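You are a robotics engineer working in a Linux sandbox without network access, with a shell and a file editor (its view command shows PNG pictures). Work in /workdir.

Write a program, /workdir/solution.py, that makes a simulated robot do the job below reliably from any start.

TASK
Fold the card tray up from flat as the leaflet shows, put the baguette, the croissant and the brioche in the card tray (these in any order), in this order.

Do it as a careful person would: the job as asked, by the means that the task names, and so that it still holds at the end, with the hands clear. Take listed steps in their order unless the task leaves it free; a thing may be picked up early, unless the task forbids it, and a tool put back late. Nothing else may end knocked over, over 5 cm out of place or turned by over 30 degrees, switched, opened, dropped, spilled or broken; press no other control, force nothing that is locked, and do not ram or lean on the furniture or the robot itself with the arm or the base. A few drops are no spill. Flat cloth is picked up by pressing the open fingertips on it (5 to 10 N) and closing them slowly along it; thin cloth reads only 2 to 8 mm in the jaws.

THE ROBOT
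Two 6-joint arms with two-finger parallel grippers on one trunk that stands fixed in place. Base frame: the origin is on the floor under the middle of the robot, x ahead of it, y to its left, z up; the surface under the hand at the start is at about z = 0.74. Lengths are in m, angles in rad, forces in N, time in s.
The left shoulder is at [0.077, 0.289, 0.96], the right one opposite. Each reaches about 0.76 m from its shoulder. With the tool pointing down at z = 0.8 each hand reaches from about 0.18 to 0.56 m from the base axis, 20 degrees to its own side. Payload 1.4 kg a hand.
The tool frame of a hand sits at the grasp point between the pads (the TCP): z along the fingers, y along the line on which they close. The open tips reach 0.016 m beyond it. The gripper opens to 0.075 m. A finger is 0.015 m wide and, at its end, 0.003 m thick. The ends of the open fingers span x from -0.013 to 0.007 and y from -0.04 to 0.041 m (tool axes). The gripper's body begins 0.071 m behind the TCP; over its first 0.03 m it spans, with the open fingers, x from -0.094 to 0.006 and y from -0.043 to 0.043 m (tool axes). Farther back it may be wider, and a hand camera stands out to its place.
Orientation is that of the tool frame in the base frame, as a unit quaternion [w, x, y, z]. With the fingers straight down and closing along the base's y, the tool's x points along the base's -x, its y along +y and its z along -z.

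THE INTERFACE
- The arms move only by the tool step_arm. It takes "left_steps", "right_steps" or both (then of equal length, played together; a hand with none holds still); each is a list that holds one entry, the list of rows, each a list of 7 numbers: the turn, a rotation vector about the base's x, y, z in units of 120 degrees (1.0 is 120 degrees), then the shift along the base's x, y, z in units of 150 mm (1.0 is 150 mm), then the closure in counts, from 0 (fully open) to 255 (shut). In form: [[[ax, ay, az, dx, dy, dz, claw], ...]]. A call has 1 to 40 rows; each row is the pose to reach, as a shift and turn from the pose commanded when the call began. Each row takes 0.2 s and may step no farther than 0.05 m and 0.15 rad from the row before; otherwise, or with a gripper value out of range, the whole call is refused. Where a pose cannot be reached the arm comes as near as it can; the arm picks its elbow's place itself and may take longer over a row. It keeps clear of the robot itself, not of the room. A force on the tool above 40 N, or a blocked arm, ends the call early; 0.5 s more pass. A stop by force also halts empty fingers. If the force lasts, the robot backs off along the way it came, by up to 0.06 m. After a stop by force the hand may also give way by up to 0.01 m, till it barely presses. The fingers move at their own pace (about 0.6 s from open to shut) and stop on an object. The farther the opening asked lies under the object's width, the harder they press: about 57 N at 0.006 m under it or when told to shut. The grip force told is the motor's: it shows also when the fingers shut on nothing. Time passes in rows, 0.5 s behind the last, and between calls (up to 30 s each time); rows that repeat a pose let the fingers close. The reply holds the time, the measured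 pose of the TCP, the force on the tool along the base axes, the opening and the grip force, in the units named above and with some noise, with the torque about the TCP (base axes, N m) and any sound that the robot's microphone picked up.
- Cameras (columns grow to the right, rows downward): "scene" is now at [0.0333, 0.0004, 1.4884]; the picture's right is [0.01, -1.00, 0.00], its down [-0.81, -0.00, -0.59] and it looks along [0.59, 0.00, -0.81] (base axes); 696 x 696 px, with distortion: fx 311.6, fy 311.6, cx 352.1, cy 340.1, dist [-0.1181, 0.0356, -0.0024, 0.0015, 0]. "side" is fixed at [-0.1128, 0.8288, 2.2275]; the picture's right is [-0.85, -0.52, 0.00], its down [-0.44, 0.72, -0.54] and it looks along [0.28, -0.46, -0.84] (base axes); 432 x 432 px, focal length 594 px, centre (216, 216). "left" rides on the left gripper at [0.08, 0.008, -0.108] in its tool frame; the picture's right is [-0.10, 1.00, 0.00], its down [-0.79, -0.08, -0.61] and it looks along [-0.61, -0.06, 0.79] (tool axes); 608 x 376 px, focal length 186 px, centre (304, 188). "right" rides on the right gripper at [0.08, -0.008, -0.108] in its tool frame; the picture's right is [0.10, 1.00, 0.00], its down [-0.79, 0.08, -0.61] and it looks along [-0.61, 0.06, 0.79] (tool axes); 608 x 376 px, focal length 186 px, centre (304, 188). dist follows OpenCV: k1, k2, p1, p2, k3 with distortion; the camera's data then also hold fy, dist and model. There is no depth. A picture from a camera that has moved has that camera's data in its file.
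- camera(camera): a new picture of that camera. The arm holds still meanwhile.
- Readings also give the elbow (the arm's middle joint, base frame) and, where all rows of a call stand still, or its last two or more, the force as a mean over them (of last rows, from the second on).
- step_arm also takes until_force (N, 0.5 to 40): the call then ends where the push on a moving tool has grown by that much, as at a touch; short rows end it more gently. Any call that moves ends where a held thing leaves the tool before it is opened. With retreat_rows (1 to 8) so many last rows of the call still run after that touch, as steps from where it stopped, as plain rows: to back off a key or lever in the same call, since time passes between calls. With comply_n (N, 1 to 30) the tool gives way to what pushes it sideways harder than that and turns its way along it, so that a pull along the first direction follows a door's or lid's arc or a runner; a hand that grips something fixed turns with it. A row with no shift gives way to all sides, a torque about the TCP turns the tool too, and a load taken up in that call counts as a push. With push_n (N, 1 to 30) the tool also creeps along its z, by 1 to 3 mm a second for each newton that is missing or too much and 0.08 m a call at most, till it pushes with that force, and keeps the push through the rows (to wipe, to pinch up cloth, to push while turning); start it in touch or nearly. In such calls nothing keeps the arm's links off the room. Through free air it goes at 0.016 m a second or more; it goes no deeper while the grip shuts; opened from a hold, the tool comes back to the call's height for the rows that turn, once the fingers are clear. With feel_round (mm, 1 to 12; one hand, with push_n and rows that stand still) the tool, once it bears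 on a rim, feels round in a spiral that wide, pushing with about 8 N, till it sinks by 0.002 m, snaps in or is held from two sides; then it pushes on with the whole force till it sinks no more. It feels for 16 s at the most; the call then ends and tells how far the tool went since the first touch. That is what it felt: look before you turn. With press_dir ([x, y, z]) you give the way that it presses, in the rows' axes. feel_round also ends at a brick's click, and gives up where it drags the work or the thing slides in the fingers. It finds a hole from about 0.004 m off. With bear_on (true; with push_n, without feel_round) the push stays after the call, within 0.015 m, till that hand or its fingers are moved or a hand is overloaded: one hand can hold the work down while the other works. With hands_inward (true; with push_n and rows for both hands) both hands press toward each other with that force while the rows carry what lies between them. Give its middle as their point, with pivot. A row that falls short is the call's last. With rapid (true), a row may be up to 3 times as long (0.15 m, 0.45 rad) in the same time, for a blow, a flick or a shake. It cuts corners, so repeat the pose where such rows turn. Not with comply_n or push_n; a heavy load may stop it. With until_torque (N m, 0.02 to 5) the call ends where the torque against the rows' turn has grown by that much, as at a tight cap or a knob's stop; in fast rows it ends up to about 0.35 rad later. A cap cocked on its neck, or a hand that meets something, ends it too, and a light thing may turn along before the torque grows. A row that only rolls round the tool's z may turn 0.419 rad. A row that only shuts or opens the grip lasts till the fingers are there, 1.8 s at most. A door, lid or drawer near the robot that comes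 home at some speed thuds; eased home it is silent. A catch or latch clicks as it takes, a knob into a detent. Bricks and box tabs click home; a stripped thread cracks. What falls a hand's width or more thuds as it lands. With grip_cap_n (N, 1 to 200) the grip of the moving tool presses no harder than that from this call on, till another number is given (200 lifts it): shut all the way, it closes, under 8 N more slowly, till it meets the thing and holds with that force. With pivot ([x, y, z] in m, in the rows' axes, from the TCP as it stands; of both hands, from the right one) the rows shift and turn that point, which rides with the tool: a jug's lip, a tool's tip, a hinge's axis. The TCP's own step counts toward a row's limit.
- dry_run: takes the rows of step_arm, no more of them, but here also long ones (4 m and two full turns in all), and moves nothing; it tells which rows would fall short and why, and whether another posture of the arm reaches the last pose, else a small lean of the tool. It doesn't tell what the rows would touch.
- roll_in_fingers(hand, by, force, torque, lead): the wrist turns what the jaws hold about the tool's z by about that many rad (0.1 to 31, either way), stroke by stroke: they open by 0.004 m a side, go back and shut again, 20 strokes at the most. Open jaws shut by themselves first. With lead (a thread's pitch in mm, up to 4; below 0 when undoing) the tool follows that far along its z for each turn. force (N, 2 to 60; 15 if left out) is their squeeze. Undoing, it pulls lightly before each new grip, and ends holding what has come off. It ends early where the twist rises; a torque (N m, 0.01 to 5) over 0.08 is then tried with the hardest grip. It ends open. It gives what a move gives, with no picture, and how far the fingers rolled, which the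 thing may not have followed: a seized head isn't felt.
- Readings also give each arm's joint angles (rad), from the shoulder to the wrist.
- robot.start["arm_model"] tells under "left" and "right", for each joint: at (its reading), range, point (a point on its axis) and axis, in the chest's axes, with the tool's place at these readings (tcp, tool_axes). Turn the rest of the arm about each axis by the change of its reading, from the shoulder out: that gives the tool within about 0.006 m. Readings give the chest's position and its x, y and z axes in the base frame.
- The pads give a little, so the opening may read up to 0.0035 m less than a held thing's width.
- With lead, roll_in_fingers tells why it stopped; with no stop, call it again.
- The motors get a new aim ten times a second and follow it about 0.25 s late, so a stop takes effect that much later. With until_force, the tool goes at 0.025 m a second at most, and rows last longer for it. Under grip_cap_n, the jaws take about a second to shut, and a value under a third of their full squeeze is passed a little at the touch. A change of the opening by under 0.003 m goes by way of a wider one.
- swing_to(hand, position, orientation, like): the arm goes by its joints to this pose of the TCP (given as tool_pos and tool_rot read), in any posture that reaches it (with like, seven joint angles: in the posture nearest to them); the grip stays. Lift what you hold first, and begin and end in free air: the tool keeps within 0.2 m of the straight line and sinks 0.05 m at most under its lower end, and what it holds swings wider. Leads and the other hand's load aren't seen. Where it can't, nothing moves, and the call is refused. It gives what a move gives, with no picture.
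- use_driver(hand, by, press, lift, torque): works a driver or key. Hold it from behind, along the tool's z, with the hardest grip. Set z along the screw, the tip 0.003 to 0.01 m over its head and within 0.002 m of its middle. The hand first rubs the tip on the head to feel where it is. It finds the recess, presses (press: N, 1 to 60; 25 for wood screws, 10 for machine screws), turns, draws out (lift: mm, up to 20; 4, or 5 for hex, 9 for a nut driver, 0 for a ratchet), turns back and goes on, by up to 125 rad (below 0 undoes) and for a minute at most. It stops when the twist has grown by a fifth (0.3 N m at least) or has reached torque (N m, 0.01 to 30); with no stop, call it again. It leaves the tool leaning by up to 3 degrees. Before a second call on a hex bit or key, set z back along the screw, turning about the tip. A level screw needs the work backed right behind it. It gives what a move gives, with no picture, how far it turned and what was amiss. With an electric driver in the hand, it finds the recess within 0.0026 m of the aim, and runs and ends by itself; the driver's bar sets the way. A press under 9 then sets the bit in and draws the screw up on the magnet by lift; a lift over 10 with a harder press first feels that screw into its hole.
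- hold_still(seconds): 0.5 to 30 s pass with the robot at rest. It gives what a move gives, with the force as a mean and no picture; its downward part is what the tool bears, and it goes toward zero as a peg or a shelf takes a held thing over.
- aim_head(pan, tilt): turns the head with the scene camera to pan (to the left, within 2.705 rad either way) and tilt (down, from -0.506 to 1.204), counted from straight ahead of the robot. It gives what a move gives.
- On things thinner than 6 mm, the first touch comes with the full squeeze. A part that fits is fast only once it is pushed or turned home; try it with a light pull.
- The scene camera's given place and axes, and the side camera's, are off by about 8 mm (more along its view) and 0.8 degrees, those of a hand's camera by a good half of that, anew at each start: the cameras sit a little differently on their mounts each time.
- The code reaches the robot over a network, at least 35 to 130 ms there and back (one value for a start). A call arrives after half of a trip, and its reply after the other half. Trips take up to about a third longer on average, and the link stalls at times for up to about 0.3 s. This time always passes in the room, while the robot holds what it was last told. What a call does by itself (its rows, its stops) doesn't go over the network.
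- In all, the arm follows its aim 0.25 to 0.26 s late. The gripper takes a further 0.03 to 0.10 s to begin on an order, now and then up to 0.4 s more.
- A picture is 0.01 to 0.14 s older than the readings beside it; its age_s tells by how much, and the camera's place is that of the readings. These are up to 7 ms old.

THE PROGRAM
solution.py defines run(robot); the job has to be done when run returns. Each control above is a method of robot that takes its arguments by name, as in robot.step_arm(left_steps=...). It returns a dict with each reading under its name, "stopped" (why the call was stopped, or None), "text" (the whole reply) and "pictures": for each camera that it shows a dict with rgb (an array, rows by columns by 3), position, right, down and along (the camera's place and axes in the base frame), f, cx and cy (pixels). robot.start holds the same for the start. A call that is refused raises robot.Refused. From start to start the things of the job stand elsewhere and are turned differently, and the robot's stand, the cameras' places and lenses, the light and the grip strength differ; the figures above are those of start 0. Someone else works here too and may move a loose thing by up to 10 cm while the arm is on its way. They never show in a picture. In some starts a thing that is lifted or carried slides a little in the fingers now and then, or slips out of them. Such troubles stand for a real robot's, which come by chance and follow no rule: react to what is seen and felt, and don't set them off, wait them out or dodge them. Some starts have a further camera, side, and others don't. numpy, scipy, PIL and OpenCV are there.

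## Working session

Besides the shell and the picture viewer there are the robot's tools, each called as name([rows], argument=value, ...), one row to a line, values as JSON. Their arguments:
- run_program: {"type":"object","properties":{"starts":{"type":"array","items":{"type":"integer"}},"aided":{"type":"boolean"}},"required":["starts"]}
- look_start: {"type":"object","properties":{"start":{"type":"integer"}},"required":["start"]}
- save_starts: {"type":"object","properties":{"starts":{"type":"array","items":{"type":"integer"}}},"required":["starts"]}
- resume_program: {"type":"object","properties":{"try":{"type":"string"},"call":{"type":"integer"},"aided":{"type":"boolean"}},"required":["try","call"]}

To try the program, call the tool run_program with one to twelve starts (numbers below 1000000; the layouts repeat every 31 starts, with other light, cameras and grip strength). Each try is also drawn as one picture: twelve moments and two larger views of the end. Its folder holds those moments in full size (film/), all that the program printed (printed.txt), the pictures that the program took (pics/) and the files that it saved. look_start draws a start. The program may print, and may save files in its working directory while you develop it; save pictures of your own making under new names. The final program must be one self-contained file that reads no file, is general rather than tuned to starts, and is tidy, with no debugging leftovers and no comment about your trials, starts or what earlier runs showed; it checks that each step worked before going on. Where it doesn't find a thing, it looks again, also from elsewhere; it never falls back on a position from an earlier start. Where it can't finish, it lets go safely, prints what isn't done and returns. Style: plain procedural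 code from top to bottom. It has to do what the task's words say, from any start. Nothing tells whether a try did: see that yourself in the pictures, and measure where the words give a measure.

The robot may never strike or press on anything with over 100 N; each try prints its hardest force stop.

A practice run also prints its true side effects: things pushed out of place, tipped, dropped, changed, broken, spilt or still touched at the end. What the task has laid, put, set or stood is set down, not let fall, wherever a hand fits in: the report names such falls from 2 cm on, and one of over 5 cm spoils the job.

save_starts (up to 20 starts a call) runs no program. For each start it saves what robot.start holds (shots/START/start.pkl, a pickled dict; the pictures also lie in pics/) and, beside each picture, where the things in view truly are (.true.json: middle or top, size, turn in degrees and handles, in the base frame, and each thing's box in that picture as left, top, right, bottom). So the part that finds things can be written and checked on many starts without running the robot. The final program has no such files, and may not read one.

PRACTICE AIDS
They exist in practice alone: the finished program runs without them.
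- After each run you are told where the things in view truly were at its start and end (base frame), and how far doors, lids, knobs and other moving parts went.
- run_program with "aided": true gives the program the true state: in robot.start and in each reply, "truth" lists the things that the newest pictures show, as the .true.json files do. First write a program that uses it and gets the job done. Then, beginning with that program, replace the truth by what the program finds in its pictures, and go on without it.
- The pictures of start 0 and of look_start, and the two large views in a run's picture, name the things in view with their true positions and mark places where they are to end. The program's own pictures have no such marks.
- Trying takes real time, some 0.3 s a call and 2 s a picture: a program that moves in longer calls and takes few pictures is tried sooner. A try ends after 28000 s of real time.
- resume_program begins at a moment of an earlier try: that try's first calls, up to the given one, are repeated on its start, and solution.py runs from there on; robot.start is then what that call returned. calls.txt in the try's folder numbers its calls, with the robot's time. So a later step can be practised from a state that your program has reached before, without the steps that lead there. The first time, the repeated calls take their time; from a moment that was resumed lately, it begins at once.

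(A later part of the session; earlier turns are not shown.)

```bash
cd /workdir; ls; wc -l src/*.py; cat b.sh lg.sh last.sh
```

```text
__pycache__
b.sh
dev
last.sh
lg.sh
mk.sh
pics
runs
shots
solution.py
src
start0
v
  357 src/a_arm.py
  151 src/b_loc.py
  167 src/b_see.py
   69 src/b_tmp.py
  517 src/c_fold.py
   43 src/dbg.py
   14 src/m_a.py
   19 src/m_r.py
    8 src/m_w.py
 1345 total
./mk.sh src/a_arm.py src/dbg.py src/b_see.py src/b_loc.py src/c_fold.py "$@"
#!/bin/sh
# lg.sh N [from-pattern] [more patterns to drop]
for r in $(/workdir/last.sh ${1:-1}); do echo "== $r"; sed -n "/${2:-.}/,\$p" $r/log.txt | grep -v "^   fit\|^  locate\|^calib\|^bias\|^shift\|^plan\|^survey${3}" | sed 's/np.float64//g; s/  */ /g' | uniq | cut -c1-140; done
#!/bin/sh
ls -d /workdir/runs/* | tail -${1:-1}
```

```bash
cd /workdir; cat src/a_arm.py src/dbg.py
```

```text
"""Folds the card tray from its flat blank and puts the three breads in it.

Tray frame: origin in the middle of the base, x (v) across the tray and away from the robot,
y (u) along the tray and to the left, z up. Angles are in degrees, except those of the joints.
"""
from itertools import product
from types import SimpleNamespace

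import cv2
import numpy as np
from scipy.ndimage import map_coordinates
from scipy.optimize import least_squares
from scipy.spatial.transform import Rotation

A = np.array
UP = A([0, 0, 1.0])
DOWN = np.diag([-1.0, 1, -1])
SIDE = {'left': 1, 'right': -1}
OTHER = {'left': 'right', 'right': 'left'}

# The arm: link lengths, joint ranges, joint stiffness (N m/rad) and the lag that friction causes (rad).
UPPER, FORE, FORE_OFFSET, WRIST = 0.264, 0.245, 0.0603, 0.0739
TOOL = A([0.044, 0, 0.1662])
TIP = A([0.001, 0, 0.016])
LOW = A([-2.583, -1.535, 0.035, -1.535, 0.035, -2.059])
HIGH = A([3.019, 2.059, 3.054, 1.535, 3.106, 2.059])
STIFFNESS = A([80, 80, 80, 15, 12, 10.0])
LAG = A([7, 19, 16, 17, 14, 13]) * 1e-3

# Balls that cover forearm, wrist and hand: link, centre and radius in mm.
BALLS = A([[0, -5, -7, -13, 44], [0, -2, 3, -67, 47], [0, 0, 0, -120, 35], [0, 30, 0, -180, 40],
           [0, 60, -10, -256, 66], [1, 10, -19, 21, 20], [1, -55, 2, -25, 32], [1, -71, -18, 4, 21],
           [1, 10, -7, -69, 46], [2, 3, 19, -5, 53], [3, -107, 43, -87, 4], [3, -81, -22, -103, 16],
           [3, -34, 21, -91, 14], [3, -26, -56, -86, 6], [3, 121, -15, -132, 4], [3, -29, 66, -38, 14],
           [3, -3, -60, -18, 12], [3, 56, 1, -118, 13]]) * [1, 0.001, 0.001, 0.001, 0.001]

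# Kept clear round the trunk's axis, and the farthest that a pressing hand is aimed past its place.
TRUNK, STRAIN = 0.142, 0.118

# Points on the underside of the gripper's body and on its camera, in the tool frame.
HULL = A([(x, y, z) for x in np.linspace(-0.094, 0.006, 6) for y in np.linspace(-0.043, 0.043, 5)
          for z in (-0.071, -0.1, -0.13)] + [(x, y, -0.095) for x in (0.06, 0.09, 0.11) for y in (-0.025, 0.025)]
         + [(x * t, y * t, -0.071 * t) for x in (-0.08, -0.04, 0) for y in (-0.025, 0.025) for t in (0.55, 0.8)])

S = SimpleNamespace()


class Trouble(Exception):
    """A move was stopped, or a step did not work."""


# ---------------------------------------------------------------- geometry and kinematics

def turn_of(vector):
    return Rotation.from_rotvec(vector).as_matrix()


def vector_of(R):
    return Rotation.from_matrix(R).as_rotvec()


def polar(angle):
    return A([np.cos(np.radians(angle)), np.sin(np.radians(angle))])


def bearing(x, y):
    return (np.degrees(np.arctan2(y, x)) + 60) % 360 - 60


def rx(angle):
    c, s = polar(angle)
    return A([[1, 0, 0], [0, c, -s], [0, s, c]])


def ry(angle):
    c, s = polar(angle)
    return A([[c, 0, s], [0, 1, 0], [-s, 0, c]])


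def rz(angle):
    c, s = polar(angle)
    return A([[c, -s, 0], [s, c, 0], [0, 0, 1]])


def yaw_of(R):
    return np.degrees(np.arctan2(R[1, 0], R[0, 0]))


def links(hand, joints):
    """Axes and origin of the forearm, the two wrist links and the tool."""
    s, q = SIDE[hand], np.degrees(joints)
    base = rz(-s * q[0])
    fore = base @ ry(q[1] + q[2])
    wrist = fore @ ry(q[3])
    roll = wrist @ rx(-s * (q[4] - 90))
    tool = roll @ rz(-s * q[5])
    elbow = A([0.06, s * 0.3, 0.9595]) + base @ ([0.02, 0, 0] + ry(q[1]) @ [0, 0, UPPER])
    first = elbow + fore @ [-FORE_OFFSET, 0, FORE]
    second = first + wrist @ [0, 0, WRIST]
    return [(first, fore), (second, wrist), (second, roll), (second + tool @ TOOL, tool)]


def forward(hand, joints):
    return links(hand, joints)[-1]


def inverse(hand, p, R):
    """Joint angles for a pose of the TCP, and the cosine of the elbow's bend (over 1: out of reach)."""
    s = SIDE[hand]
    w = p - R @ TOOL - [0.06, s * 0.3, 0.9595]
    heading = np.arctan2(w[1], w[0])
    local = rz(-np.degrees(heading)) @ R
    pitch = np.arctan2(local[0, 2], local[2, 2]) % (2 * np.pi)
    tilt = -np.arcsin(np.clip(local[1, 2], -1, 1))
    roll = np.radians(yaw_of(rx(-np.degrees(tilt)) @ ry(-np.degrees(pitch)) @ local))
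    r, z = np.hypot(w[0], w[1]) - 0.02 - WRIST * np.sin(pitch), w[2] - WRIST * np.cos(pitch)
    lower = np.hypot(FORE, FORE_OFFSET)
    stretch = (r * r + z * z - UPPER ** 2 - lower ** 2) / (2 * UPPER * lower)
    bend = np.arccos(np.clip(stretch, -1, 1))
    shoulder = np.arctan2(r, z) - np.arctan2(lower * np.sin(bend), UPPER + lower * np.cos(bend))
    elbow = bend + np.arctan2(FORE_OFFSET, FORE)
    return A([-s * heading, shoulder, elbow, pitch - shoulder - elbow, np.pi / 2 - s * tilt, -s * roll]), stretch


def tip_jacobian(hand, joints):
    def tip(q):
        p, R = forward(hand, q)
        return p + R @ TIP
    return (A([tip(joints + step) for step in np.eye(6) * 1e-5]) - tip(joints)).T / 1e-5


def wind_up(hand, joints, push):
    """How far the soft joints must be aimed past their place for the tip to push like this."""
    return tip_jacobian(hand, joints).T @ push / STIFFNESS if np.any(push) else np.zeros(6)


def balls(hand, joints):
    frames = A([np.c_[R * [1, SIDE[hand], 1], p] for p, R in links(hand, joints)])
    return np.einsum('kij,kj->ki', frames[BALLS[:, 0].astype(int)], np.c_[BALLS[:, 1:4], np.ones(len(BALLS))])


def shapes(hand, targets):
    """The arm's balls at these targets, as it stands and as it is aimed; None if one is out of reach."""
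    found = []
    for p, R, _, push in targets:
        joints, stretch = inverse(hand, p, R)
        for q in (joints, joints + wind_up(hand, joints, push)):
            if stretch > 0.88 or (q < LOW + 0.04).any() or (q > HIGH - 0.04).any():
                return None
            found.append(balls(hand, q))
        if (np.hypot(*found[-2][:, :2].T) - BALLS[:, 4]).min() < TRUNK or brushes(hand, p, R):
            return None
    return A(found)


def gap(one, other):
    apart = np.linalg.norm(one[:, None, :, None] - other[None, :, None], axis=-1)
    return (apart - BALLS[:, 4:] - BALLS[:, 4]).min()


def row(hand, p, R, claw):
    p0, R0 = S.aim[hand]
    return [*(vector_of(R @ R0.T) / np.radians(120)).tolist(), *((p - p0) / 0.15).tolist(), claw]


def passes(hand, targets, shape):
    """Whether the arm keeps clear of the robot's body at these targets, with a little to spare."""
    if (shape[..., 0] - BALLS[:, 4]).min() > 0.22:
        return True
    rows = [row(hand, A([0.36, SIDE[hand] * 0.25, 0.88]), targets[0][1], 0)]
    rows += [row(hand, p - [0.007, 0, 0], R, 0) for p, R, _, _ in targets]
    return 'body' not in S.robot.dry_run(**{hand + '_steps': [rows]})['text']


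def plan(hand, rest, *works):
    """Picks an option (cost, key, targets) for the other hand and for each of this hand's works, arms apart."""
    def reachable(arm, options):
        found = [(cost, key, targets, shapes(arm, targets)) for cost, key, targets in options]
        return [option for option in found if option[3] is not None]

    def price(option, other):
        room = gap(option[3], other[3])
        return option[0] + 100 * max(0.018 - room, 0) if room > 0.004 else np.inf

    rest, works = reachable(OTHER[hand], rest), [reachable(hand, work) for work in works]
    own = A([other[0] for other in rest])
    prices = [A([[price(option, other) for option in work] for other in rest]) for work in works]
    while rest and all(works):
        totals = own + sum(table.min(1) for table in prices)
        k = totals.argmin()
        if totals[k] == np.inf:
            break
        picks = [table[k].argmin() for table in prices]
        if not passes(OTHER[hand], *rest[k][2:]):
            own[k] = np.inf
        for table, work, pick in zip(prices, works, picks):
            if not passes(hand, *work[pick][2:]):
                table[:, pick] = np.inf
        if own[k] + sum(table[k, pick] for table, pick in zip(prices, picks)) < np.inf:
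            log('plan', round(totals[k],2), rest[k][1][0], np.round(np.degrees(vector_of(rest[k][1][1]@DOWN))))  #D
            return [rest[k][1]] + [work[pick][1] for work, pick in zip(works, picks)]
        log('plan: body')  #D
    raise Trouble('the two hands cannot both reach the tray')


# ---------------------------------------------------------------- moving

def keep(reply):
    if 'left_tool_pos' in reply:
        S.last = reply
    S.clicks += sum(line.count('click') for line in reply.get('text', '').splitlines() if line.startswith('heard'))
    note(reply)  #D
    return reply


def measured(hand):
    w, x, y, z = S.last[hand + '_tool_rot']
    return A(S.last[hand + '_tool_pos']), Rotation.from_quat([x, y, z, w]).as_matrix()


def opening(hand):
    return S.last[hand + '_opening']


def claw_for(width):
    return int(np.clip(round(255 * (1 - width / 0.075)), 0, 255))


def settle(hand, p, R):
    """Notes that the hand is aimed at this pose and pushes on nothing."""
    S.aim[hand] = S.goal[hand] = (A(p, float), R)
    S.push[hand], S.wound[hand] = np.zeros(3), np.zeros(6)


def check(reply):
    if reply['stopped'] or 'out of reach' in reply['text']:
        for hand in SIDE:
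            settle(hand, *measured(hand))
        raise Trouble(reply['stopped'] or 'a pose is out of reach')


def swing(hand, p, R):
    x, y, z, w = Rotation.from_matrix(R).as_quat().tolist()
    like = np.insert(inverse(hand, A(p), R)[0], 2, 0).tolist()
    reply = keep(S.robot.swing_to(hand=hand, position=A(p, float).tolist(), orientation=[w, x, y, z], like=like))
    settle(hand, p, R)
    check(reply)


def target(p, R, claw=None, push=(0, 0, 0)):
    return A(p, float), R, claw, A(push, float)


def between(a, b, count):
    turn = vector_of(b[1] @ a[1].T)
    return [(a[0] + (b[0] - a[0]) * t, turn_of(turn * t) @ a[1], b[2], a[3] + (b[3] - a[3]) * t)
            for t in np.arange(1, count + 1) / count]


def subdivide(starts, paths, step, twist, ramp, least):
    """Rows through the targets of each hand, in step with one another."""
    rows = {hand: [starts[hand]] for hand in paths}
    for targets in zip(*paths.values()):
        legs = {hand: (rows[hand][-1], (p, R, rows[hand][-1][2] if claw is None else claw, push))
                for hand, (p, R, claw, push) in zip(paths, targets)}
        count = max(max(np.linalg.norm(b[0] - a[0]) / step, np.linalg.norm(vector_of(b[1] @ a[1].T)) / twist,
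                        np.linalg.norm(b[3] - a[3]) / ramp, least) for a, b in legs.values())
        for hand, (a, b) in legs.items():
            rows[hand] += between(a, b, int(np.ceil(count - 1e-6)))
    return {hand: rows[hand][1:] for hand in paths}


def lead(hand, rows, gain):
    """Aims that make the soft, rubbing joints follow the rows and push as the rows ask."""
    now = inverse(hand, *measured(hand))[0]
    aim = inverse(hand, *S.aim[hand])[0] - S.wound[hand]
    lag, aims = LAG * gain, []
    for p, R, claw, push in rows:
        wanted = inverse(hand, p, R)[0]
        moving = abs(wanted - now) > 3e-4
        aim = np.where(moving, wanted + lag * np.sign(wanted - now), np.clip(aim, wanted - lag, wanted + lag))
        now = np.where(moving, wanted, now)
        S.wound[hand] = wind_up(hand, wanted, push)
        aims.append(target(*forward(hand, aim + S.wound[hand]), claw))
    return aims


def play(paths, step=0.02, twist=0.08, ramp=3.0, least=1, gain=0.9, **options):
    """Moves hands through their targets (TCP, axes, claw, push). A hand left out keeps its push."""
    rows = subdivide({h: (*S.goal[h], S.claw[h], S.push[h]) for h in paths}, paths, step, twist, ramp, least)
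    aims = subdivide({h: target(*S.aim[h], S.claw[h]) for h in paths},
                     {h: lead(h, rows[h], gain) for h in paths}, 0.048, 0.145, 1, 1)
    for hand in paths:
        S.goal[hand], S.push[hand] = rows[hand][-1][:2], rows[hand][-1][3]
    for first in range(0, len(aims[hand]), 40):
        steps = {}
        for hand in paths:
            part = aims[hand][first:first + 40]
            steps[hand + '_steps'] = [[row(hand, *aim[:3]) for aim in part]]
            S.aim[hand], S.claw[hand] = part[-1][:2], part[-1][2]
        reply = keep(S.robot.step_arm(**steps, **options))
        if 'left the tool' in (reply['stopped'] or ''):
            bearing_down = {h: [target(*S.goal[h], push=S.push[h])] for h in SIDE if h not in paths and S.push[h].any()}
            for hand in SIDE:
                settle(hand, *measured(hand))
            return play(bearing_down, gain=0) if bearing_down else reply
        check(reply)
    return reply


def go(hand, targets, **how):
    return play({hand: targets}, **how)


def travel(hand, targets):
    return go(hand, targets, step=0.04, twist=0.13)


def picture(camera):
    return keep(S.robot.camera(camera=camera))['pictures'][camera]


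def give(R, push):
    """How far the fingertip stays behind its reading when it pushes."""
    return 0.0003 * push - 0.0002 * R[:, 2] * (R[:, 2] @ push)


def on_tray(hand, place, R, claw=None, push=(0, 0, 0), point=TIP):
    """Target that brings a point of the tool to a place; place, axes and push are in the tray frame."""
    origin, T = S.frame[hand]
    push, axes = A(push, float), S.tilt[hand] @ T @ R
    return target(origin + T @ (place + give(R, push) - R @ (point - TIP)) - axes @ TIP, axes, claw, T @ push)


def axes_on_tray(hand):
    return S.frame[hand][1].T @ S.tilt[hand].T @ measured(hand)[1]


def tip_on_tray(hand, point=TIP):
    (origin, T), (p, R) = S.frame[hand], measured(hand)
    return T.T @ (p + R @ TIP - give(R, S.push[hand]) - origin) + axes_on_tray(hand) @ (point - TIP)


def felt(hand):
    """The tip's push in the tray frame, from how far the joints stay behind their aim."""
    joints = inverse(hand, *measured(hand))[0]
    behind = inverse(hand, *S.aim[hand])[0] - joints
    behind -= np.clip(behind, -LAG / 2, LAG / 2)
    weighted = tip_jacobian(hand, joints).T / (STIFFNESS * LAG)[:, None]
    return S.frame[hand][1].T @ np.linalg.lstsq(weighted, behind / LAG, rcond=None)[0]


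def pointing(hand, lean=0, pitch=0, yaw=0):
    """Fingers down and closing along the tray (yaw 90: across it), leaning to the hand's side and to the robot."""
    return ry(-pitch) @ rx(-SIDE[hand] * lean) @ rz(-SIDE[hand] * yaw) @ DOWN


import pickle
np.set_printoptions(precision=4,suppress=True,linewidth=200)
TRUTH={}; DUMP=[]
LOG=[]
def log(*a):
    if not str(a[0]).startswith('   crease'): LOG.append(' '.join(map(str,a)))
CALLS=[0]
def note(r):
    CALLS[0]+=1
    for t in r.get('truth',[]): TRUTH[t['name']]=t
    std=('t:','left_','right_','chest','head pan','stops so far','left joints allow','right joints allow')
    x=[l[:160] for l in r.get('text','').split('\n') if l and not l.startswith(std)]
    if x and 'left_tool_pos' in r and not r.get('pictures'): log('  NOTE',*x)
def now(n): return TRUTH.get('card tray '+n,{}).get('now',np.nan)
SH={'front wall':'F','back wall':'B','right front ear':'RFe','right back ear':'RBe','left front ear':'LFe','left back ear':'LBe','right outer wall':'Ro','right wall top':'Rt','right inner wall':'Ri','left outer wall':'Lo','left wall top':'Lt','left inner wall':'Li'}
def ang(tag=''):
    T=TRUTH; t=T.get('card tray')
    if t: log('    #%d'%(CALLS[0]-1),tag,'tray',t['centre'],t['yaw'],'tilt',t['tilt'],' '.join(f"{v}={T['card tray '+k]['now']:.0f}" for k,v in SH.items() if 'card tray '+k in T and abs(T['card tray '+k]['now'])>0.5))
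def angs():
    T=TRUTH; t=T.get('card tray')
    return t and ' '.join(f"{v}={T['card tray '+k]['now']:.0f}" for k,v in SH.items() if 'card tray '+k in T and abs(T['card tray '+k]['now']-S.__dict__.setdefault('said',{}).get(k,0))>1.2 and not S.said.update({k:T['card tray '+k]['now']}))
def true_angles(T):
    g=lambda n:T.get('card tray '+n,{}).get('now',0); r={}
    for a,an in((1,'back'),(-1,'front')):
        r['wall',a]=g(an+' wall')
        for b,bn in((1,'left'),(-1,'right')):
            r['ear',a,b]=g(f'{bn} {an} ear'); r['outer',b]=g(bn+' outer wall'); r['top',b]=g(bn+' wall top'); r['inner',b]=g(bn+' inner wall')
    return r
def trayframe():
    t=TRUTH['card tray']; return A(t['centre']),rz((t['yaw']+180)%180-90)
def where(h,at=TIP): return np.round(tip_on_tray(h,at)*1000,1)
def dump(tag,h,c):
    DUMP.append(dict(tag=tag,hand=h,pic=c,meas={a:measured(a) for a in SIDE},eye=dict(S.eye),frame=dict(getattr(S,'frame',{})),truth=dict(TRUTH),angles=dict(S.angle)))
def flush(): pickle.dump(DUMP,open('dump.pkl','wb')); open('log.txt','w').write('\n'.join(LOG)+'\n')

def resume(robot,walls=(1,-1),ears=(),ends=()):
    begin(robot)
    for h in SIDE: swing(h, measured(h)[0]+0.01*UP, measured(h)[1])
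    for a in walls: S.angle['wall',a]=85; S.standing.add(('wall',a))
    for b in ears: S.angle['ear',1,b]=S.angle['ear',-1,b]=85; S.standing.add(('ears',b))
    for b in ends: S.angle.update({(name, b): 90 for name in ('outer', 'top', 'inner')})
    survey(); first_look()
    ang('resumed')
```

```bash
cd /workdir; cat src/c_fold.py
```

```text
# ---------------------------------------------------------------- holding and shifting the tray

def brushes(hand, p, R):
    """Whether the gripper's body would touch the table, the bread or a panel that stands up."""
    (origin, T), hull = S.frame[hand], p + HULL @ R.T
    v, u, z = ((hull - origin) @ T).T
    hit = (z < 0.012) | (z < 0.07) & (abs(turned(hull[:, :2] - S.board[0], -S.board[1])) < BOARD[2]).all(1)
    for k in (1, -1):
        if ('wall', k) in S.standing:
            hit |= (abs(k * v - 0.092) < 0.02) & (abs(u) < 0.2) & (z < 0.048)
        if ('ears', k) in S.standing:
            hit |= (abs(k * u - 0.108) < 0.018) & (abs(v) < 0.1) & (z < 0.055)
    return hit.any()


def holds(hand, places, push):
    """Options for pressing the tray down at one of the places (cost, place)."""
    options = []
    for (cost, place), lean, pitch in product(places, (15, 25, 35, 45, 53), (0, 15, 30)):
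        place, R = A([*place, 0.001]), pointing(hand, lean, pitch)
        p, axes, _, force = on_tray(hand, place, R, push=push)
        joints = inverse(hand, p, axes)[0]
        share = min(1, STRAIN / np.linalg.norm(forward(hand, joints + wind_up(hand, joints, force))[0] - p))
        options.append((cost + abs(lean - 30) / 100 + pitch / 60 + 3 * (1 - share), (place, R, share * A(push)),
                        [target(p, axes, push=share * force), on_tray(hand, place + 0.055 * UP, R)]))
    return options


def hold(hand, place, R, push):
    travel(hand, [on_tray(hand, place + [-0.02, SIDE[hand] * 0.04, 0.11], R, 255)])
    go(hand, [on_tray(hand, place + [-0.005, SIDE[hand] * 0.005, 0.06], R)])
    locate(hand)
    go(hand, [on_tray(hand, place + 0.008 * UP, R, 255)])
    go(hand, [on_tray(hand, place, R, push=-2 * UP)], least=3)
    go(hand, [on_tray(hand, place, R, push=push[2] * UP)])
    go(hand, [target(measured(hand)[0], S.goal[hand][1], None, S.frame[hand][1] @ push)], gain=0)
    log('hold', where(hand), S.last[hand + '_wrist_force'])


def lift_off(hands):
    """Takes the push off the tips where they stand, then raises them."""
    for hand in hands:
        S.goal[hand] = measured(hand)[0], S.goal[hand][1]
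    play({h: [target(*S.goal[h], push=-3 * UP), target(S.goal[h][0] + 0.012 * UP, S.goal[h][1])] for h in hands}, least=3)
    play({h: [target(S.goal[h][0] + 0.05 * UP, S.goal[h][1])] for h in hands})


def aside(hand):
    (p, R), origin, side = S.goal[hand], S.frame[hand][0], SIDE[hand]
    y = side * max(side * origin[1] + 0.22, 0.06)
    if side * (p[1] - y) < -0.01:
        travel(hand, [target([*p[:2], max(p[2], 0.87)], R), target([min(origin[0], 0.36), y, 0.88], R)])
    elif p[2] < 0.86:
        travel(hand, [target([*p[:2], 0.88], R)])


def drag(way, turn):
    """Slides the tray over the table under the fingertips."""
    def options(hand, places):
        (origin, T), found = S.frame[hand], []
        for (cost, place), lean, pitch in product(places, (15, 30, 45), (10, 25, 40)):
            place, R = A([*place, 0.001]), pointing(hand, lean, pitch)
            tips = origin + T @ place + 0.08 * UP, origin + T @ place, origin + way + rz(turn) @ T @ place + 0.06 * UP
            found.append((cost + (lean + pitch) / 60, (place, T.T @ R), [target(tip - R @ TIP, R) for tip in tips]))
        return found

    def places(side):
        across = (0.14, 0.18) if S.angle['outer', side] < 3 else (0.06,)
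        return [(-v * 5 + u, (v, side * u)) for u in across for v in (0, -0.05)]

    try:
        grips = dict(zip(('right', 'left'), plan('left', options('right', places(-1)), options('left', places(1)))))
    except Trouble:
        alone = [option for option in options('left', [(0, (0, 0))]) if shapes('left', option[2]) is not None]
        if not alone:
            raise
        grips, turn = {'left': min(alone, key=lambda option: option[0])[1]}, 0
        aside('right')
    for hand, (place, R) in grips.items():
        aside(hand)
    for hand, (place, R) in grips.items():
        travel(hand, [on_tray(hand, place + 0.11 * UP, R, 255), on_tray(hand, place + 0.08 * UP, R)])
        locate(hand)
    play({hand: [on_tray(hand, place + 0.008 * UP, R, 255)] for hand, (place, R) in grips.items()})
    play({hand: [on_tray(hand, place, R, push=-6 * UP)] for hand, (place, R) in grips.items()}, ramp=1)
    paths, tips = {hand: [] for hand in grips}, {hand: tip_on_tray(hand) for hand in grips}
    for hand in grips:
        origin, T = S.frame[hand]
        for t in np.linspace(0, 1, 4 + int(np.linalg.norm(way) / 0.008 + abs(turn) / 3)):
            S.frame[hand] = origin + t * way, rz(t * turn) @ T
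            move = way + (rz(turn * (t + 0.5)) - rz(turn * (t - 0.5))) @ T @ tips[hand]
            pull = S.frame[hand][1].T @ (move * [3.6 if move[0] > 0 else 6, 4.5, 0]) / max(np.linalg.norm(move), 0.004)
            paths[hand].append(on_tray(hand, tips[hand], T.T @ rz(-t * turn) @ T @ grips[hand][1], push=pull - 6 * UP))
    play(paths, ramp=1.5)
    lift_off(grips)
    survey()


def room_to_board(middle, yaw):
    """The gap between the bread board and the tray, were that to lie so."""
    board = np.float32(S.board[0] + turned(BOARD, S.board[1]))
    tray = cv2.convexHull(np.float32(middle + turned(np.vstack([footprint({}), [0, -0.225]]), yaw)))[:, 0]
    return min(-cv2.pointPolygonTest(one, corner.tolist(), True) for one, other in ((board, tray), (tray, board)) for corner in other)


def shift(x, nearer, farther, room=0.018):
    """Lays the tray square at about this distance, as near to the middle as leaves room to the board."""
    for _ in range(4):
        middle, yaw = S.tray[0][:2], yaw_of(S.tray[1])
        passing = min(0.008, room_to_board(middle, yaw))
        goal = next((goal for y in np.arange(0.11 + 1.5 * max(0.36 - x, 0), 0.5, 0.005) for goal in [A([x, y])] if room_to_board(goal, 0) > room
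                     and all(room_to_board(middle + t * (goal - middle), (1 - t) * yaw) >= passing for t in (0.25, 0.5, 0.75))),
                    A([x, middle[1]]))
        log('shift', goal, goal - middle, -yaw); ang()
        if -nearer < middle[0] - x < farther and -0.008 < middle[1] - goal[1] < 0.02 and abs(yaw) < 3:
            return
        drag(np.r_[goal - middle, 0], -yaw)


def first_look():
    """Sets the head camera right by what the left hand sees from close by."""
    travel('left', [on_tray('left', A([0, 0, z]), S.tray[1].T @ pointing('left', 15, 10), 0) for z in (0.13, 0.07)])
    locate('left')
    S.bias = (S.frame['left'][0] - S.tray[0]) * [1, 1, 0]
    S.frame['right'] = S.tray = S.tray[0] + S.bias, S.tray[1]
    S.edge, S.board = S.edge + S.bias[0], (S.board[0] + S.bias[:2], S.board[1])
    log('bias', S.bias, S.edge)


# ---------------------------------------------------------------- folding

def stroke(hand, axis, side, crease, sideways, R):
    """Helpers that place the back of the inner finger by its way out from a crease and its height."""
    out = np.eye(3)[axis] * side
    base = out * crease + np.eye(3)[1 - axis] * sideways
    inward = -np.sign(out @ R[:, 1])

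    def point(width):
        return TIP + [0, inward * (width / 2 + 0.0025), 0]

    def aim(d, z, push_out=0, push_up=0, width=0, axes=R):
        return on_tray(hand, base + d * out + z * UP, axes, claw_for(width), push_out * out + push_up * UP, point(width))

    def tip():
        place = tip_on_tray(hand, point(max(opening(hand), 0))) - base
        return A([place @ out, place[2]])

    def correct(d, z):
        origin, T = S.frame[hand]
        S.frame[hand] = origin + T @ (d * out + z * UP), T

    def st(tag): F=felt(hand); log('  ',tag,np.round(tip()*1000,1),A([F@out,F[2]]).round(1),round(opening(hand)*1000,1),angs())  #D
    S.st=st  #D
    return aim, tip, correct


def feel_table(hand, aim, tip, correct, d, floor=-0.001):
    go(hand, [aim(d, floor + 0.007), aim(d, floor, 0, -4)], least=3, ramp=0.8)
    S.st('down')  #D
    correct(0, np.clip(tip()[1] - floor, -0.007, 0.007))


def meet_edge(hand, aim, tip, d, z, press):
    """Brings the tip sideways against a panel's edge; whether it met the edge there."""
    go(hand, [aim(d + 0.014, z + 0.006)], least=3)
    go(hand, [aim(d + 0.01, z + 0.002, 0, -press / 2), aim(d + 0.005, z, -press / 2, -press),
              aim(d, z, -2.5 - press / 2, -press)], ramp=0.6, least=2)
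    S.st('meet')  #D
    go(hand, [aim(d, z, -6 - press / 2, -press)], ramp=1.2)
    S.st('push')  #D
    return abs(tip()[0] - d) < 0.009


SPREAD, EAR_LENGTH = 0.066, 0.0849

# The fingertip's way as it lifts an ear: out from the crease, height, and the push outward and upward.
POP = (0.084, 0.01, -11.5, 1), (0.083, 0.018, -10, 1), (0.08, 0.028, -7.5, 0.5), (0.073, 0.04, -4.5, 0), (0.062, 0.052, -1, 0)


def at_wall(a, u, lean):
    """Targets for the left hand rolled inward about a long wall's crease; out and up place the inner pad's end."""
    def pose(roll, out, up, width, claw=None, press=0):
        Q = ry(-a * roll)
        return on_tray('left', A([a * WALL, u, 0.001]) + Q @ [a * (out + width / 2), 0, up],
                       Q @ pointing('left', lean, 0, 90), claw, -press * UP)
    def st(tag):  #D
        w=opening('left'); Rm=axes_on_tray('left'); s=np.sign(a*Rm[0,1]); pts=[tip_on_tray('left',TIP+[0,k*s*w/2,0]) for k in (-1,1)]  #D
        log('  ',tag,*['%.0f,%.1f'%((a*p[0]-WALL)*1000,p[2]*1000) for p in pts],'w',round(w*1000,1),'roll',round(np.degrees(np.arctan2(a*Rm[0,2],-Rm[2,2]))),A(S.last['left_wrist_force']).round(),S.last['left_gripper_force'],S.last['right_wrist_force'][2],angs())  #D
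    S.st=st  #D
    return pose


def buckle(hand, aim, tip, correct, length, on_table, steps):
    """Pushes a flat panel's end toward its crease and lifts it through the steps, so that it stays off the table."""
    low, press = (-0.001, 4) if on_table else (-0.005, 0)
    travel(hand, [aim(length + 0.014, 0.06)])
    if on_table:
        feel_table(hand, aim, tip, correct, length + 0.014)
    meet_edge(hand, aim, tip, length, low, press)
    go(hand, [aim(length, low, -12, -press), aim(length, low, -12, 0), aim(length, 0.004, -12, 1)], ramp=1.5, least=2)
    S.st('lift')  #D
    if steps is KINK:  #D
      for step in steps: go(hand, [aim(*step)], least=2); S.st(step)  #D
    else:  #D
      go(hand, [aim(*step) for step in steps], least=2)
    S.st('rise')  #D
    go(hand, [aim(length + 0.005, 0.055), aim(length + 0.005, 0.08)])
    S.st('free')  #D


def raise_wall(pose, farthest):
    """Pinches the raised ear by its edges and rolls the wall up by it; whether it ends flat between the pads."""
    travel('left', [pose(0, -0.012, 0.08, SPREAD, claw_for(SPREAD))])
    raised = False
    for _ in range(7):
        go('left', [pose(0, -0.012, 0.02, SPREAD, claw_for(SPREAD)), pose(0, -0.012, 0.003, SPREAD)], least=2)
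        go('left', [pose(0, 0.003, 0.003, 0.03, 255)], least=6, grip_cap_n=50)
        S.st('shut')  #D
        width = opening('left')
        if width < 0.012:
            break
        go('left', [pose(roll, 0.003, 0.003, width, press=2) for roll in np.linspace(10, farthest, 4)])
        S.st('rolled')  #D
        if opening('left') < 0.012 and raised:
            break
        raised |= opening('left') > 0.012
        go('left', [pose(farthest, -0.008, 0.012, 0.055, claw_for(0.055))], least=3)
    if not raised:
        go('left', [pose(0, 0, 0.08, 0)])
    return raised


def crease_wall(pose, farthest):
    """Grips a wall by its faces and holds it far over, so that it springs back to upright."""
    go('left', [target(*S.goal['left'], claw_for(0.024))], least=2)
    go('left', [pose(0, -0.008, 0.01, 0.024)])
    S.st('round')  #D
    go('left', [pose(0, -0.001, 0.01, 0.002, 255)], least=6, grip_cap_n=50)
    S.st('grip')  #D
    go('left', [pose(roll, -0.001, 0.01, 0.002, press=2) for roll in np.linspace(10, farthest, 6)])
    keep(S.robot.hold_still(seconds=6))
    S.st('held')  #D
    go('left', [pose(roll, -0.001, 0.01, 0.002) for roll in np.linspace(farthest - 10, -3, 5)])
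    go('left', [pose(-3, -0.015, 0.012, 0.03, claw_for(0.03))], least=3)
    go('left', [pose(0, -0.015, 0.075, 0.03)])
    S.st('up')  #D


def fold_wall(a):
    S.standing.add(('wall', a))
    pokes, pinches, grips = [], [], []
    for lean, pitch in product((0, 10), (0, 10, 20)):
        aim = stroke('left', 1, 1, EAR, a * 0.106, pointing('left', lean, pitch))[0]
        pokes.append(((lean + pitch) / 30, (lean, pitch), [aim(0.1, 0.08), aim(0.1, 0), aim(0.085, 0, -12, -4), aim(0.06, 0.05)]))
    for lean, roll in product((0, 15), (50, 44, 38)):
        pose = at_wall(a, 0.155, lean)
        pinches.append((lean / 30 + (50 - roll) / 12, (lean, roll), [pose(0, -0.012, 0.08, SPREAD), pose(0, 0, 0, SPREAD), pose(roll, 0, 0, 0.04)]))
    for u, lean, roll in product((0.155, 0.08, 0.04), (0, 15, 22, 28), range(46, 61, 2)):
        pose = at_wall(a, u, lean)
        grips.append((lean / 200 - u + (60 - roll) / 5, (u, lean, roll), [pose(0, 0, 0.07, 0), pose(roll, 0, 0.01, 0, press=2)]))
    places = [(u * 5 + abs(v - 0.02) * 5, (v, u)) for u in (-0.03, -0.06, -0.09) for v in (-0.02, 0.02, 0.05)
              if S.tray[0][0] + v > S.edge + 0.04]
    held, poke, pinch, grip = plan('left', holds('right', places, (0, 3, -18)), pokes, pinches, grips)
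    log(poke, pinch, grip)  #D
    aside('left')
    hold('right', *held)
    for attempt in range(5):
        aim, tip, correct = stroke('left', 1, 1, EAR, a * 0.106, pointing('left', *poke))
        travel('left', [on_tray('left', A([a * 0.05, 0.18, 0.09]), pointing('left', *poke), 255)])
        locate('left')
        buckle('left', aim, tip, correct, EAR_LENGTH, S.tray[0][0] + a * 0.1 > S.edge, POP)
        if raise_wall(at_wall(a, 0.155, pinch[0]), pinch[1]):
            break
    else:
        raise Trouble('a long wall does not come up')
    crease_wall(at_wall(a, *grip[:2]), grip[2])
    S.angle['wall', a] = 85
    aside('left')
    lift_off(['right'])


def fold_ears(hand):
    """Sweeps the two ears at one end far round, so that they spring back to lie along the end.

    The first push is low and far out, or the wall would tip in and jam the ear on the flap.
    """
    b = SIDE[hand]

    def sweep(a, angle, poses, z=None, push=0):
        (c, s), done = polar(angle), np.interp(angle, [35, 125], [0, 1])
        radius, z = 0.07 - 0.012 * done, z or np.interp(angle, [-5, 40], [0.013, 0.018])
        return on_tray(hand, A([a * (WALL + 0.003 - radius * s), b * (EAR + radius * c), z]),
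                       pointing(hand, *(poses[0] + done * (poses[1] - poses[0]))), 255, push * A([-a * c, -b * s, 0]))

    def options(a):
        last = list(product((0, 15, 30), (0, 10, 20), (0, 45)))
        if a > 0:
            pairs = [((lean + 20 - pitch) / 60 + yaw / 100, A([(lean, pitch, yaw)] * 2)) for lean, pitch, yaw in last]
        else:
            pairs = [((lean + pitch) / 60 + yaw / 100 + (15 - first) / 15, A([(lean, first, 90), (lean, pitch, yaw)]))
                     for lean, pitch, yaw in last for first in (15, 8, 0)]
        return [(cost, poses, [sweep(a, angle, poses, z) for angle, z in ((-32, 0.08), (-32, 0), (35, 0), (80, 0), (150, 0))]) for cost, poses in pairs]

    sides = [a for a in (1, -1) if S.angle['ear', a, b] < 70]
    grip, *chosen = plan(hand, holds(OTHER[hand], [(abs(u - 0.03) * 8, (0, -b * u)) for u in (0, 0.03, 0.06)], (0, 0, -9)), *map(options, sides))
    log(chosen)
    aside(hand)
    hold(OTHER[hand], *grip)
    for a, poses in zip(sides, chosen):
        travel(hand, [on_tray(hand, A([a * 0.04, b * 0.17, 0.09]), pointing(hand, *poses[1]), 255)])
        locate(hand)
        go(hand, [sweep(a, -32, poses, 0.08), sweep(a, -32, poses, 0.025)])
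        go(hand, [sweep(a, -32, poses)], least=4)
        log('   ear', where(hand), S.last[hand+'_wrist_force'], angs())  #D
        go(hand, [sweep(a, angle, poses, push=0.5) for angle in range(-20, 1, 10)], least=2)
        log('   ear', where(hand), S.last[hand+'_wrist_force'], angs())  #D
        go(hand, [sweep(a, angle, poses, push=0.5) for angle in range(10, 41, 10)], least=2)
        log('   ear', where(hand), S.last[hand+'_wrist_force'], angs())  #D
        go(hand, [sweep(a, angle, poses, push=0.5) for angle in range(50, 151, 10)])
        log('   ear', where(hand), angs())  #D
        go(hand, [sweep(a, angle, poses[[1, 1]]) for angle in (130, 110, 85, 65)] + [sweep(a, 65, poses[[1, 1]], 0.08)])
        S.angle['ear', a, b] = 85
    S.standing.add(('ears', b))
    aside(hand)
    lift_off([OTHER[hand]])
    locate(OTHER[hand]); ang()


# The fingertip's way as it kinks an end flap at its first crease and lays the inner wall far over, given like POP.
KINK = ((0.09, 0.01, -9.5, 1), (0.088, 0.02, -7, 1), (0.083, 0.031, -5.5, 0.5), (0.075, 0.04, -5, 0), (0.066, 0.044, -4, 0),
        (0.054, 0.045, -3.5, 0), (0.044, 0.041, -3, 0), (0.034, 0.035, -3, -1), (0.026, 0.029, -2.5, -2), (0.023, 0.021, -2, -3),
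        (0.05, 0.04, 0, 0))

# The inner fingertip's way over an end that stands half up: out from the crease, height and opening in mm.
ROLL = A([(55, 57, 0), (30, 57, 10), (10, 57, 36), (-10, 54, 38), (-22, 51, 36), (-27, 48, 34)])


def raise_flap(hand, aim):
    """Grips the inner wall, which stands up from the table, and pulls the flap upright; whether it was in the jaws."""
    def arc(angle, out=0):
        return aim(*(HEIGHT * polar(angle) + [-0.0025, 0.026]), out)

    go(hand, [aim(0.026, z, width=0.05) for z in (0.08, 0.05)])
    go(hand, [aim(0.026, 0.022, width=0.05)], least=4)
    S.st('round')  #D
    go(hand, [arc(4)], least=6, grip_cap_n=50)
    S.st('grip')  #D
    held = 0.0006 < opening(hand) < 0.012
    if held:
        for angle, out in ((15, -1), (30, -1), (50, -1.5), (70, -2), (92, -3)):
            go(hand, [arc(angle, out)], least=2)
            S.st(('arc', angle))  #D
        keep(S.robot.hold_still(seconds=2))
        go(hand, [arc(70), arc(45)], least=2)
        S.st('back')  #D
    go(hand, [target(*S.goal[hand], claw_for(0.03))], least=3)
    go(hand, [aim(0.012, 0.1, width=0.03)])
    S.st('free')  #D
    return held


def roll_flap(hand, aim, tip, pitch, lean):
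    """Pushes the flap over the ears and its inner wall down, the outer finger backing it; whether that went down.

    Where it rests on the ears, the finger works it to and fro until it drops.
    """
    R = pointing(hand, lean, pitch)
    go(hand, [aim(0.06, 0.1, axes=R)])
    for d, z, width in ROLL / 1000:  #D
        go(hand, [aim(d, z, -1, 0, width, R)], least=2); S.st((round(d*1000),round(z*1000)))  #D
    for d, out, down in ((-25, 0, 2), (-23, 1, 4), (-19, 3, 5), (-25, -1, 7), (-19, 4, 9), (-25, -1, 12), (-19, 4, 14)):
        go(hand, [aim(d / 1000, 0.036, out, -down, 0.031, pointing(hand, 0.6 * lean, pitch))], least=4)
        S.st((d, out, down))  #D
        if tip()[1] < 0.038:
            break
    else:
        return False
    for _ in range(4):
        if tip()[1] < 0.028:
            break
        go(hand, [aim(-0.022, 0.025, 0.5, -down, 0.027, pointing(hand, 3, pitch))], least=3)
        S.st((25, down))  #D
        down += 2.5
    return tip()[1] < 0.033


def pinch_end(hand, aim):
    """Squeezes the inner wall against the outer one, first midway, then at its foot; whether both were in the jaws."""
    def squeeze(z, down, force):
        p, R, _, _ = aim(-0.008, z, 0, 0, 0.007)
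        go(hand, [target(p, R, 255, -down * UP)], least=6, grip_cap_n=force)
        S.st(('shut', z))  #D

    squeeze(0.02, 4, 40)
    doubled = 0.0047 < opening(hand) < 0.02
    if doubled:
        go(hand, [aim(-0.018, 0.02, 0, 0, 0.022)], least=3)
        S.st('eased')  #D
        go(hand, [aim(-0.018, 0.011, 0, -1, 0.022)], least=4)
        S.st('low')  #D
        squeeze(0.011, 0, 55)
        doubled = 0.0047 < opening(hand) < 0.01
        go(hand, [target(*S.goal[hand], 255)], least=5, grip_cap_n=8)
        S.st('light')  #D
        go(hand, [target(S.goal[hand][0] - 0.008 * UP, S.goal[hand][1], 255, -12 * UP)], least=6)
        S.st('pressed')  #D
    p, R = measured(hand)[0], S.goal[hand][1]
    go(hand, [target(p, R, 255, -2 * UP)], least=3)
    go(hand, [target(p, R, claw_for(opening(hand) + 0.02))], least=3, grip_cap_n=50)
    S.st('open')  #D
    go(hand, [aim(-0.017, 0.09, width=0.027)])
    S.st('up')  #D
    return doubled


def press_ridge(hand):
    """Presses on the top of an end, which clicks its tabs home."""
    R, ridge = pointing(hand, 0, 0, 90), A([0, SIDE[hand] * 0.1085, 0.045])
    travel(hand, [on_tray(hand, ridge + 0.05 * UP, R, 60)])
    go(hand, [on_tray(hand, ridge + 0.005 * UP, R)], least=4)
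    go(hand, [on_tray(hand, ridge, R, push=-14 * UP)], ramp=2)
    log('ridge', where(hand), angs())  #D
    lift_off([hand])


def fold_end(hand):
    b = SIDE[hand]
    scoops, rolls = [], []
    for pitch in (0, 10, 20, 30):
        aim = stroke(hand, 1, b, END, 0.005, pointing(hand, 0, pitch))[0]
        scoops.append((pitch / 40, pitch, [aim(0.11, 0.05), aim(0.092, 0, -12, -4), aim(0, 0.064, -3), aim(-0.008, 0.004, 0, -3, 0.007)]))
    for pitch, lean in product((0, 10, 20, 30), (28, 22, 15)):
        aim = stroke(hand, 1, b, END, 0.005, pointing(hand, lean, pitch))[0]
        rolls.append((pitch / 40 + (28 - lean) / 20, (pitch, lean), [aim(0.07, 0.06), aim(-0.025, 0.036, -1, -8, 0.031)]))
    places = [(abs(u - 0.03) * 8, (0, -b * u)) for u in (0.01, 0.03, 0.05)]
    grip, scoop, roll = plan(hand, holds(OTHER[hand], places, (0, b * 4, -18)), scoops, rolls)
    log(scoop, roll)  #D
    aim, tip, correct = stroke(hand, 1, b, END, 0.005, pointing(hand, 0, scoop))
    aside(hand)
    hold(OTHER[hand], *grip)
    travel(hand, [aim(0.1, 0.11), aim(0.1, 0.05)])
    locate(hand)
    S.clicks = 0
    for _ in range(4):
        buckle(hand, aim, tip, correct, FLAP, True, KINK)
        if raise_flap(hand, aim):
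            break
    else:
        raise Trouble('an end flap does not come up')
    for _ in range(3):
        if roll_flap(hand, aim, tip, *roll) and pinch_end(hand, aim):
            break
        go(hand, [aim(tip()[0], 0.1, width=opening(hand))])
        S.st('again')  #D
    else:
        raise Trouble('an end does not roll over')
    aside(hand)
    lift_off([OTHER[hand]])
    if S.clicks < 2:
        aside(OTHER[hand])
        press_ridge(hand)
    log('CLICKS', S.clicks); ang()  #D
    if S.clicks < 2:
        raise Trouble('the tabs of an end have not clicked home')
    S.angle.update({(name, b): 90 for name in ('outer', 'top', 'inner')})


def begin(robot):
    S.robot, S.standing, S.bias, S.head_turned = robot, set(), np.zeros(3), False
    S.aim, S.goal, S.push, S.wound, S.claw, S.eye = {}, {}, {}, {}, {}, {}
    S.clicks = 0
    S.offset = {hand: np.zeros(3) for hand in SIDE}
    S.tilt = {hand: np.eye(3) for hand in SIDE}
    S.angle = {crease[0]: 0 for _, creases in PANELS.values() for crease in creases}
    keep(robot.start)
    for hand in SIDE:
        settle(hand, *measured(hand))
        S.claw[hand] = claw_for(opening(hand))


def run(robot):
    try: main(robot)
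    except Trouble as e: print('TROUBLE',e); log('TROUBLE',e)
    finally: flush()


def back_off():
    """After a stop: lets go of the card and takes both hands up."""
    for hand in SIDE:
        p, R = measured(hand)
        settle(hand, p, R)
        if 0.001 < opening(hand) < 0.05 and p[2] < 0.83:
            keep(S.robot.step_arm(**{hand + '_steps': [[[0] * 6 + [claw_for(opening(hand) + 0.015)]] * 3]}))
            S.claw[hand] = claw_for(opening(hand))
    for hand in SIDE:
        p, R = measured(hand)
        for way in ([0, 0, 0.07], [0.02, 0, 0.07], [-0.02, 0, 0.07]):
            try:
                swing(hand, p + way, R)
                break
            except (Trouble, S.robot.Refused):
                continue


def attempt(step, *args):
    """Does a step, and after trouble looks again and does it anew."""
    for left in (2, 1, 0):
        try:
            step(*args)
            return survey()
        except Trouble as trouble:
            log('TROUBLE', step.__name__, trouble)  #D
            back_off()
            if not left:
                raise
            survey()
```

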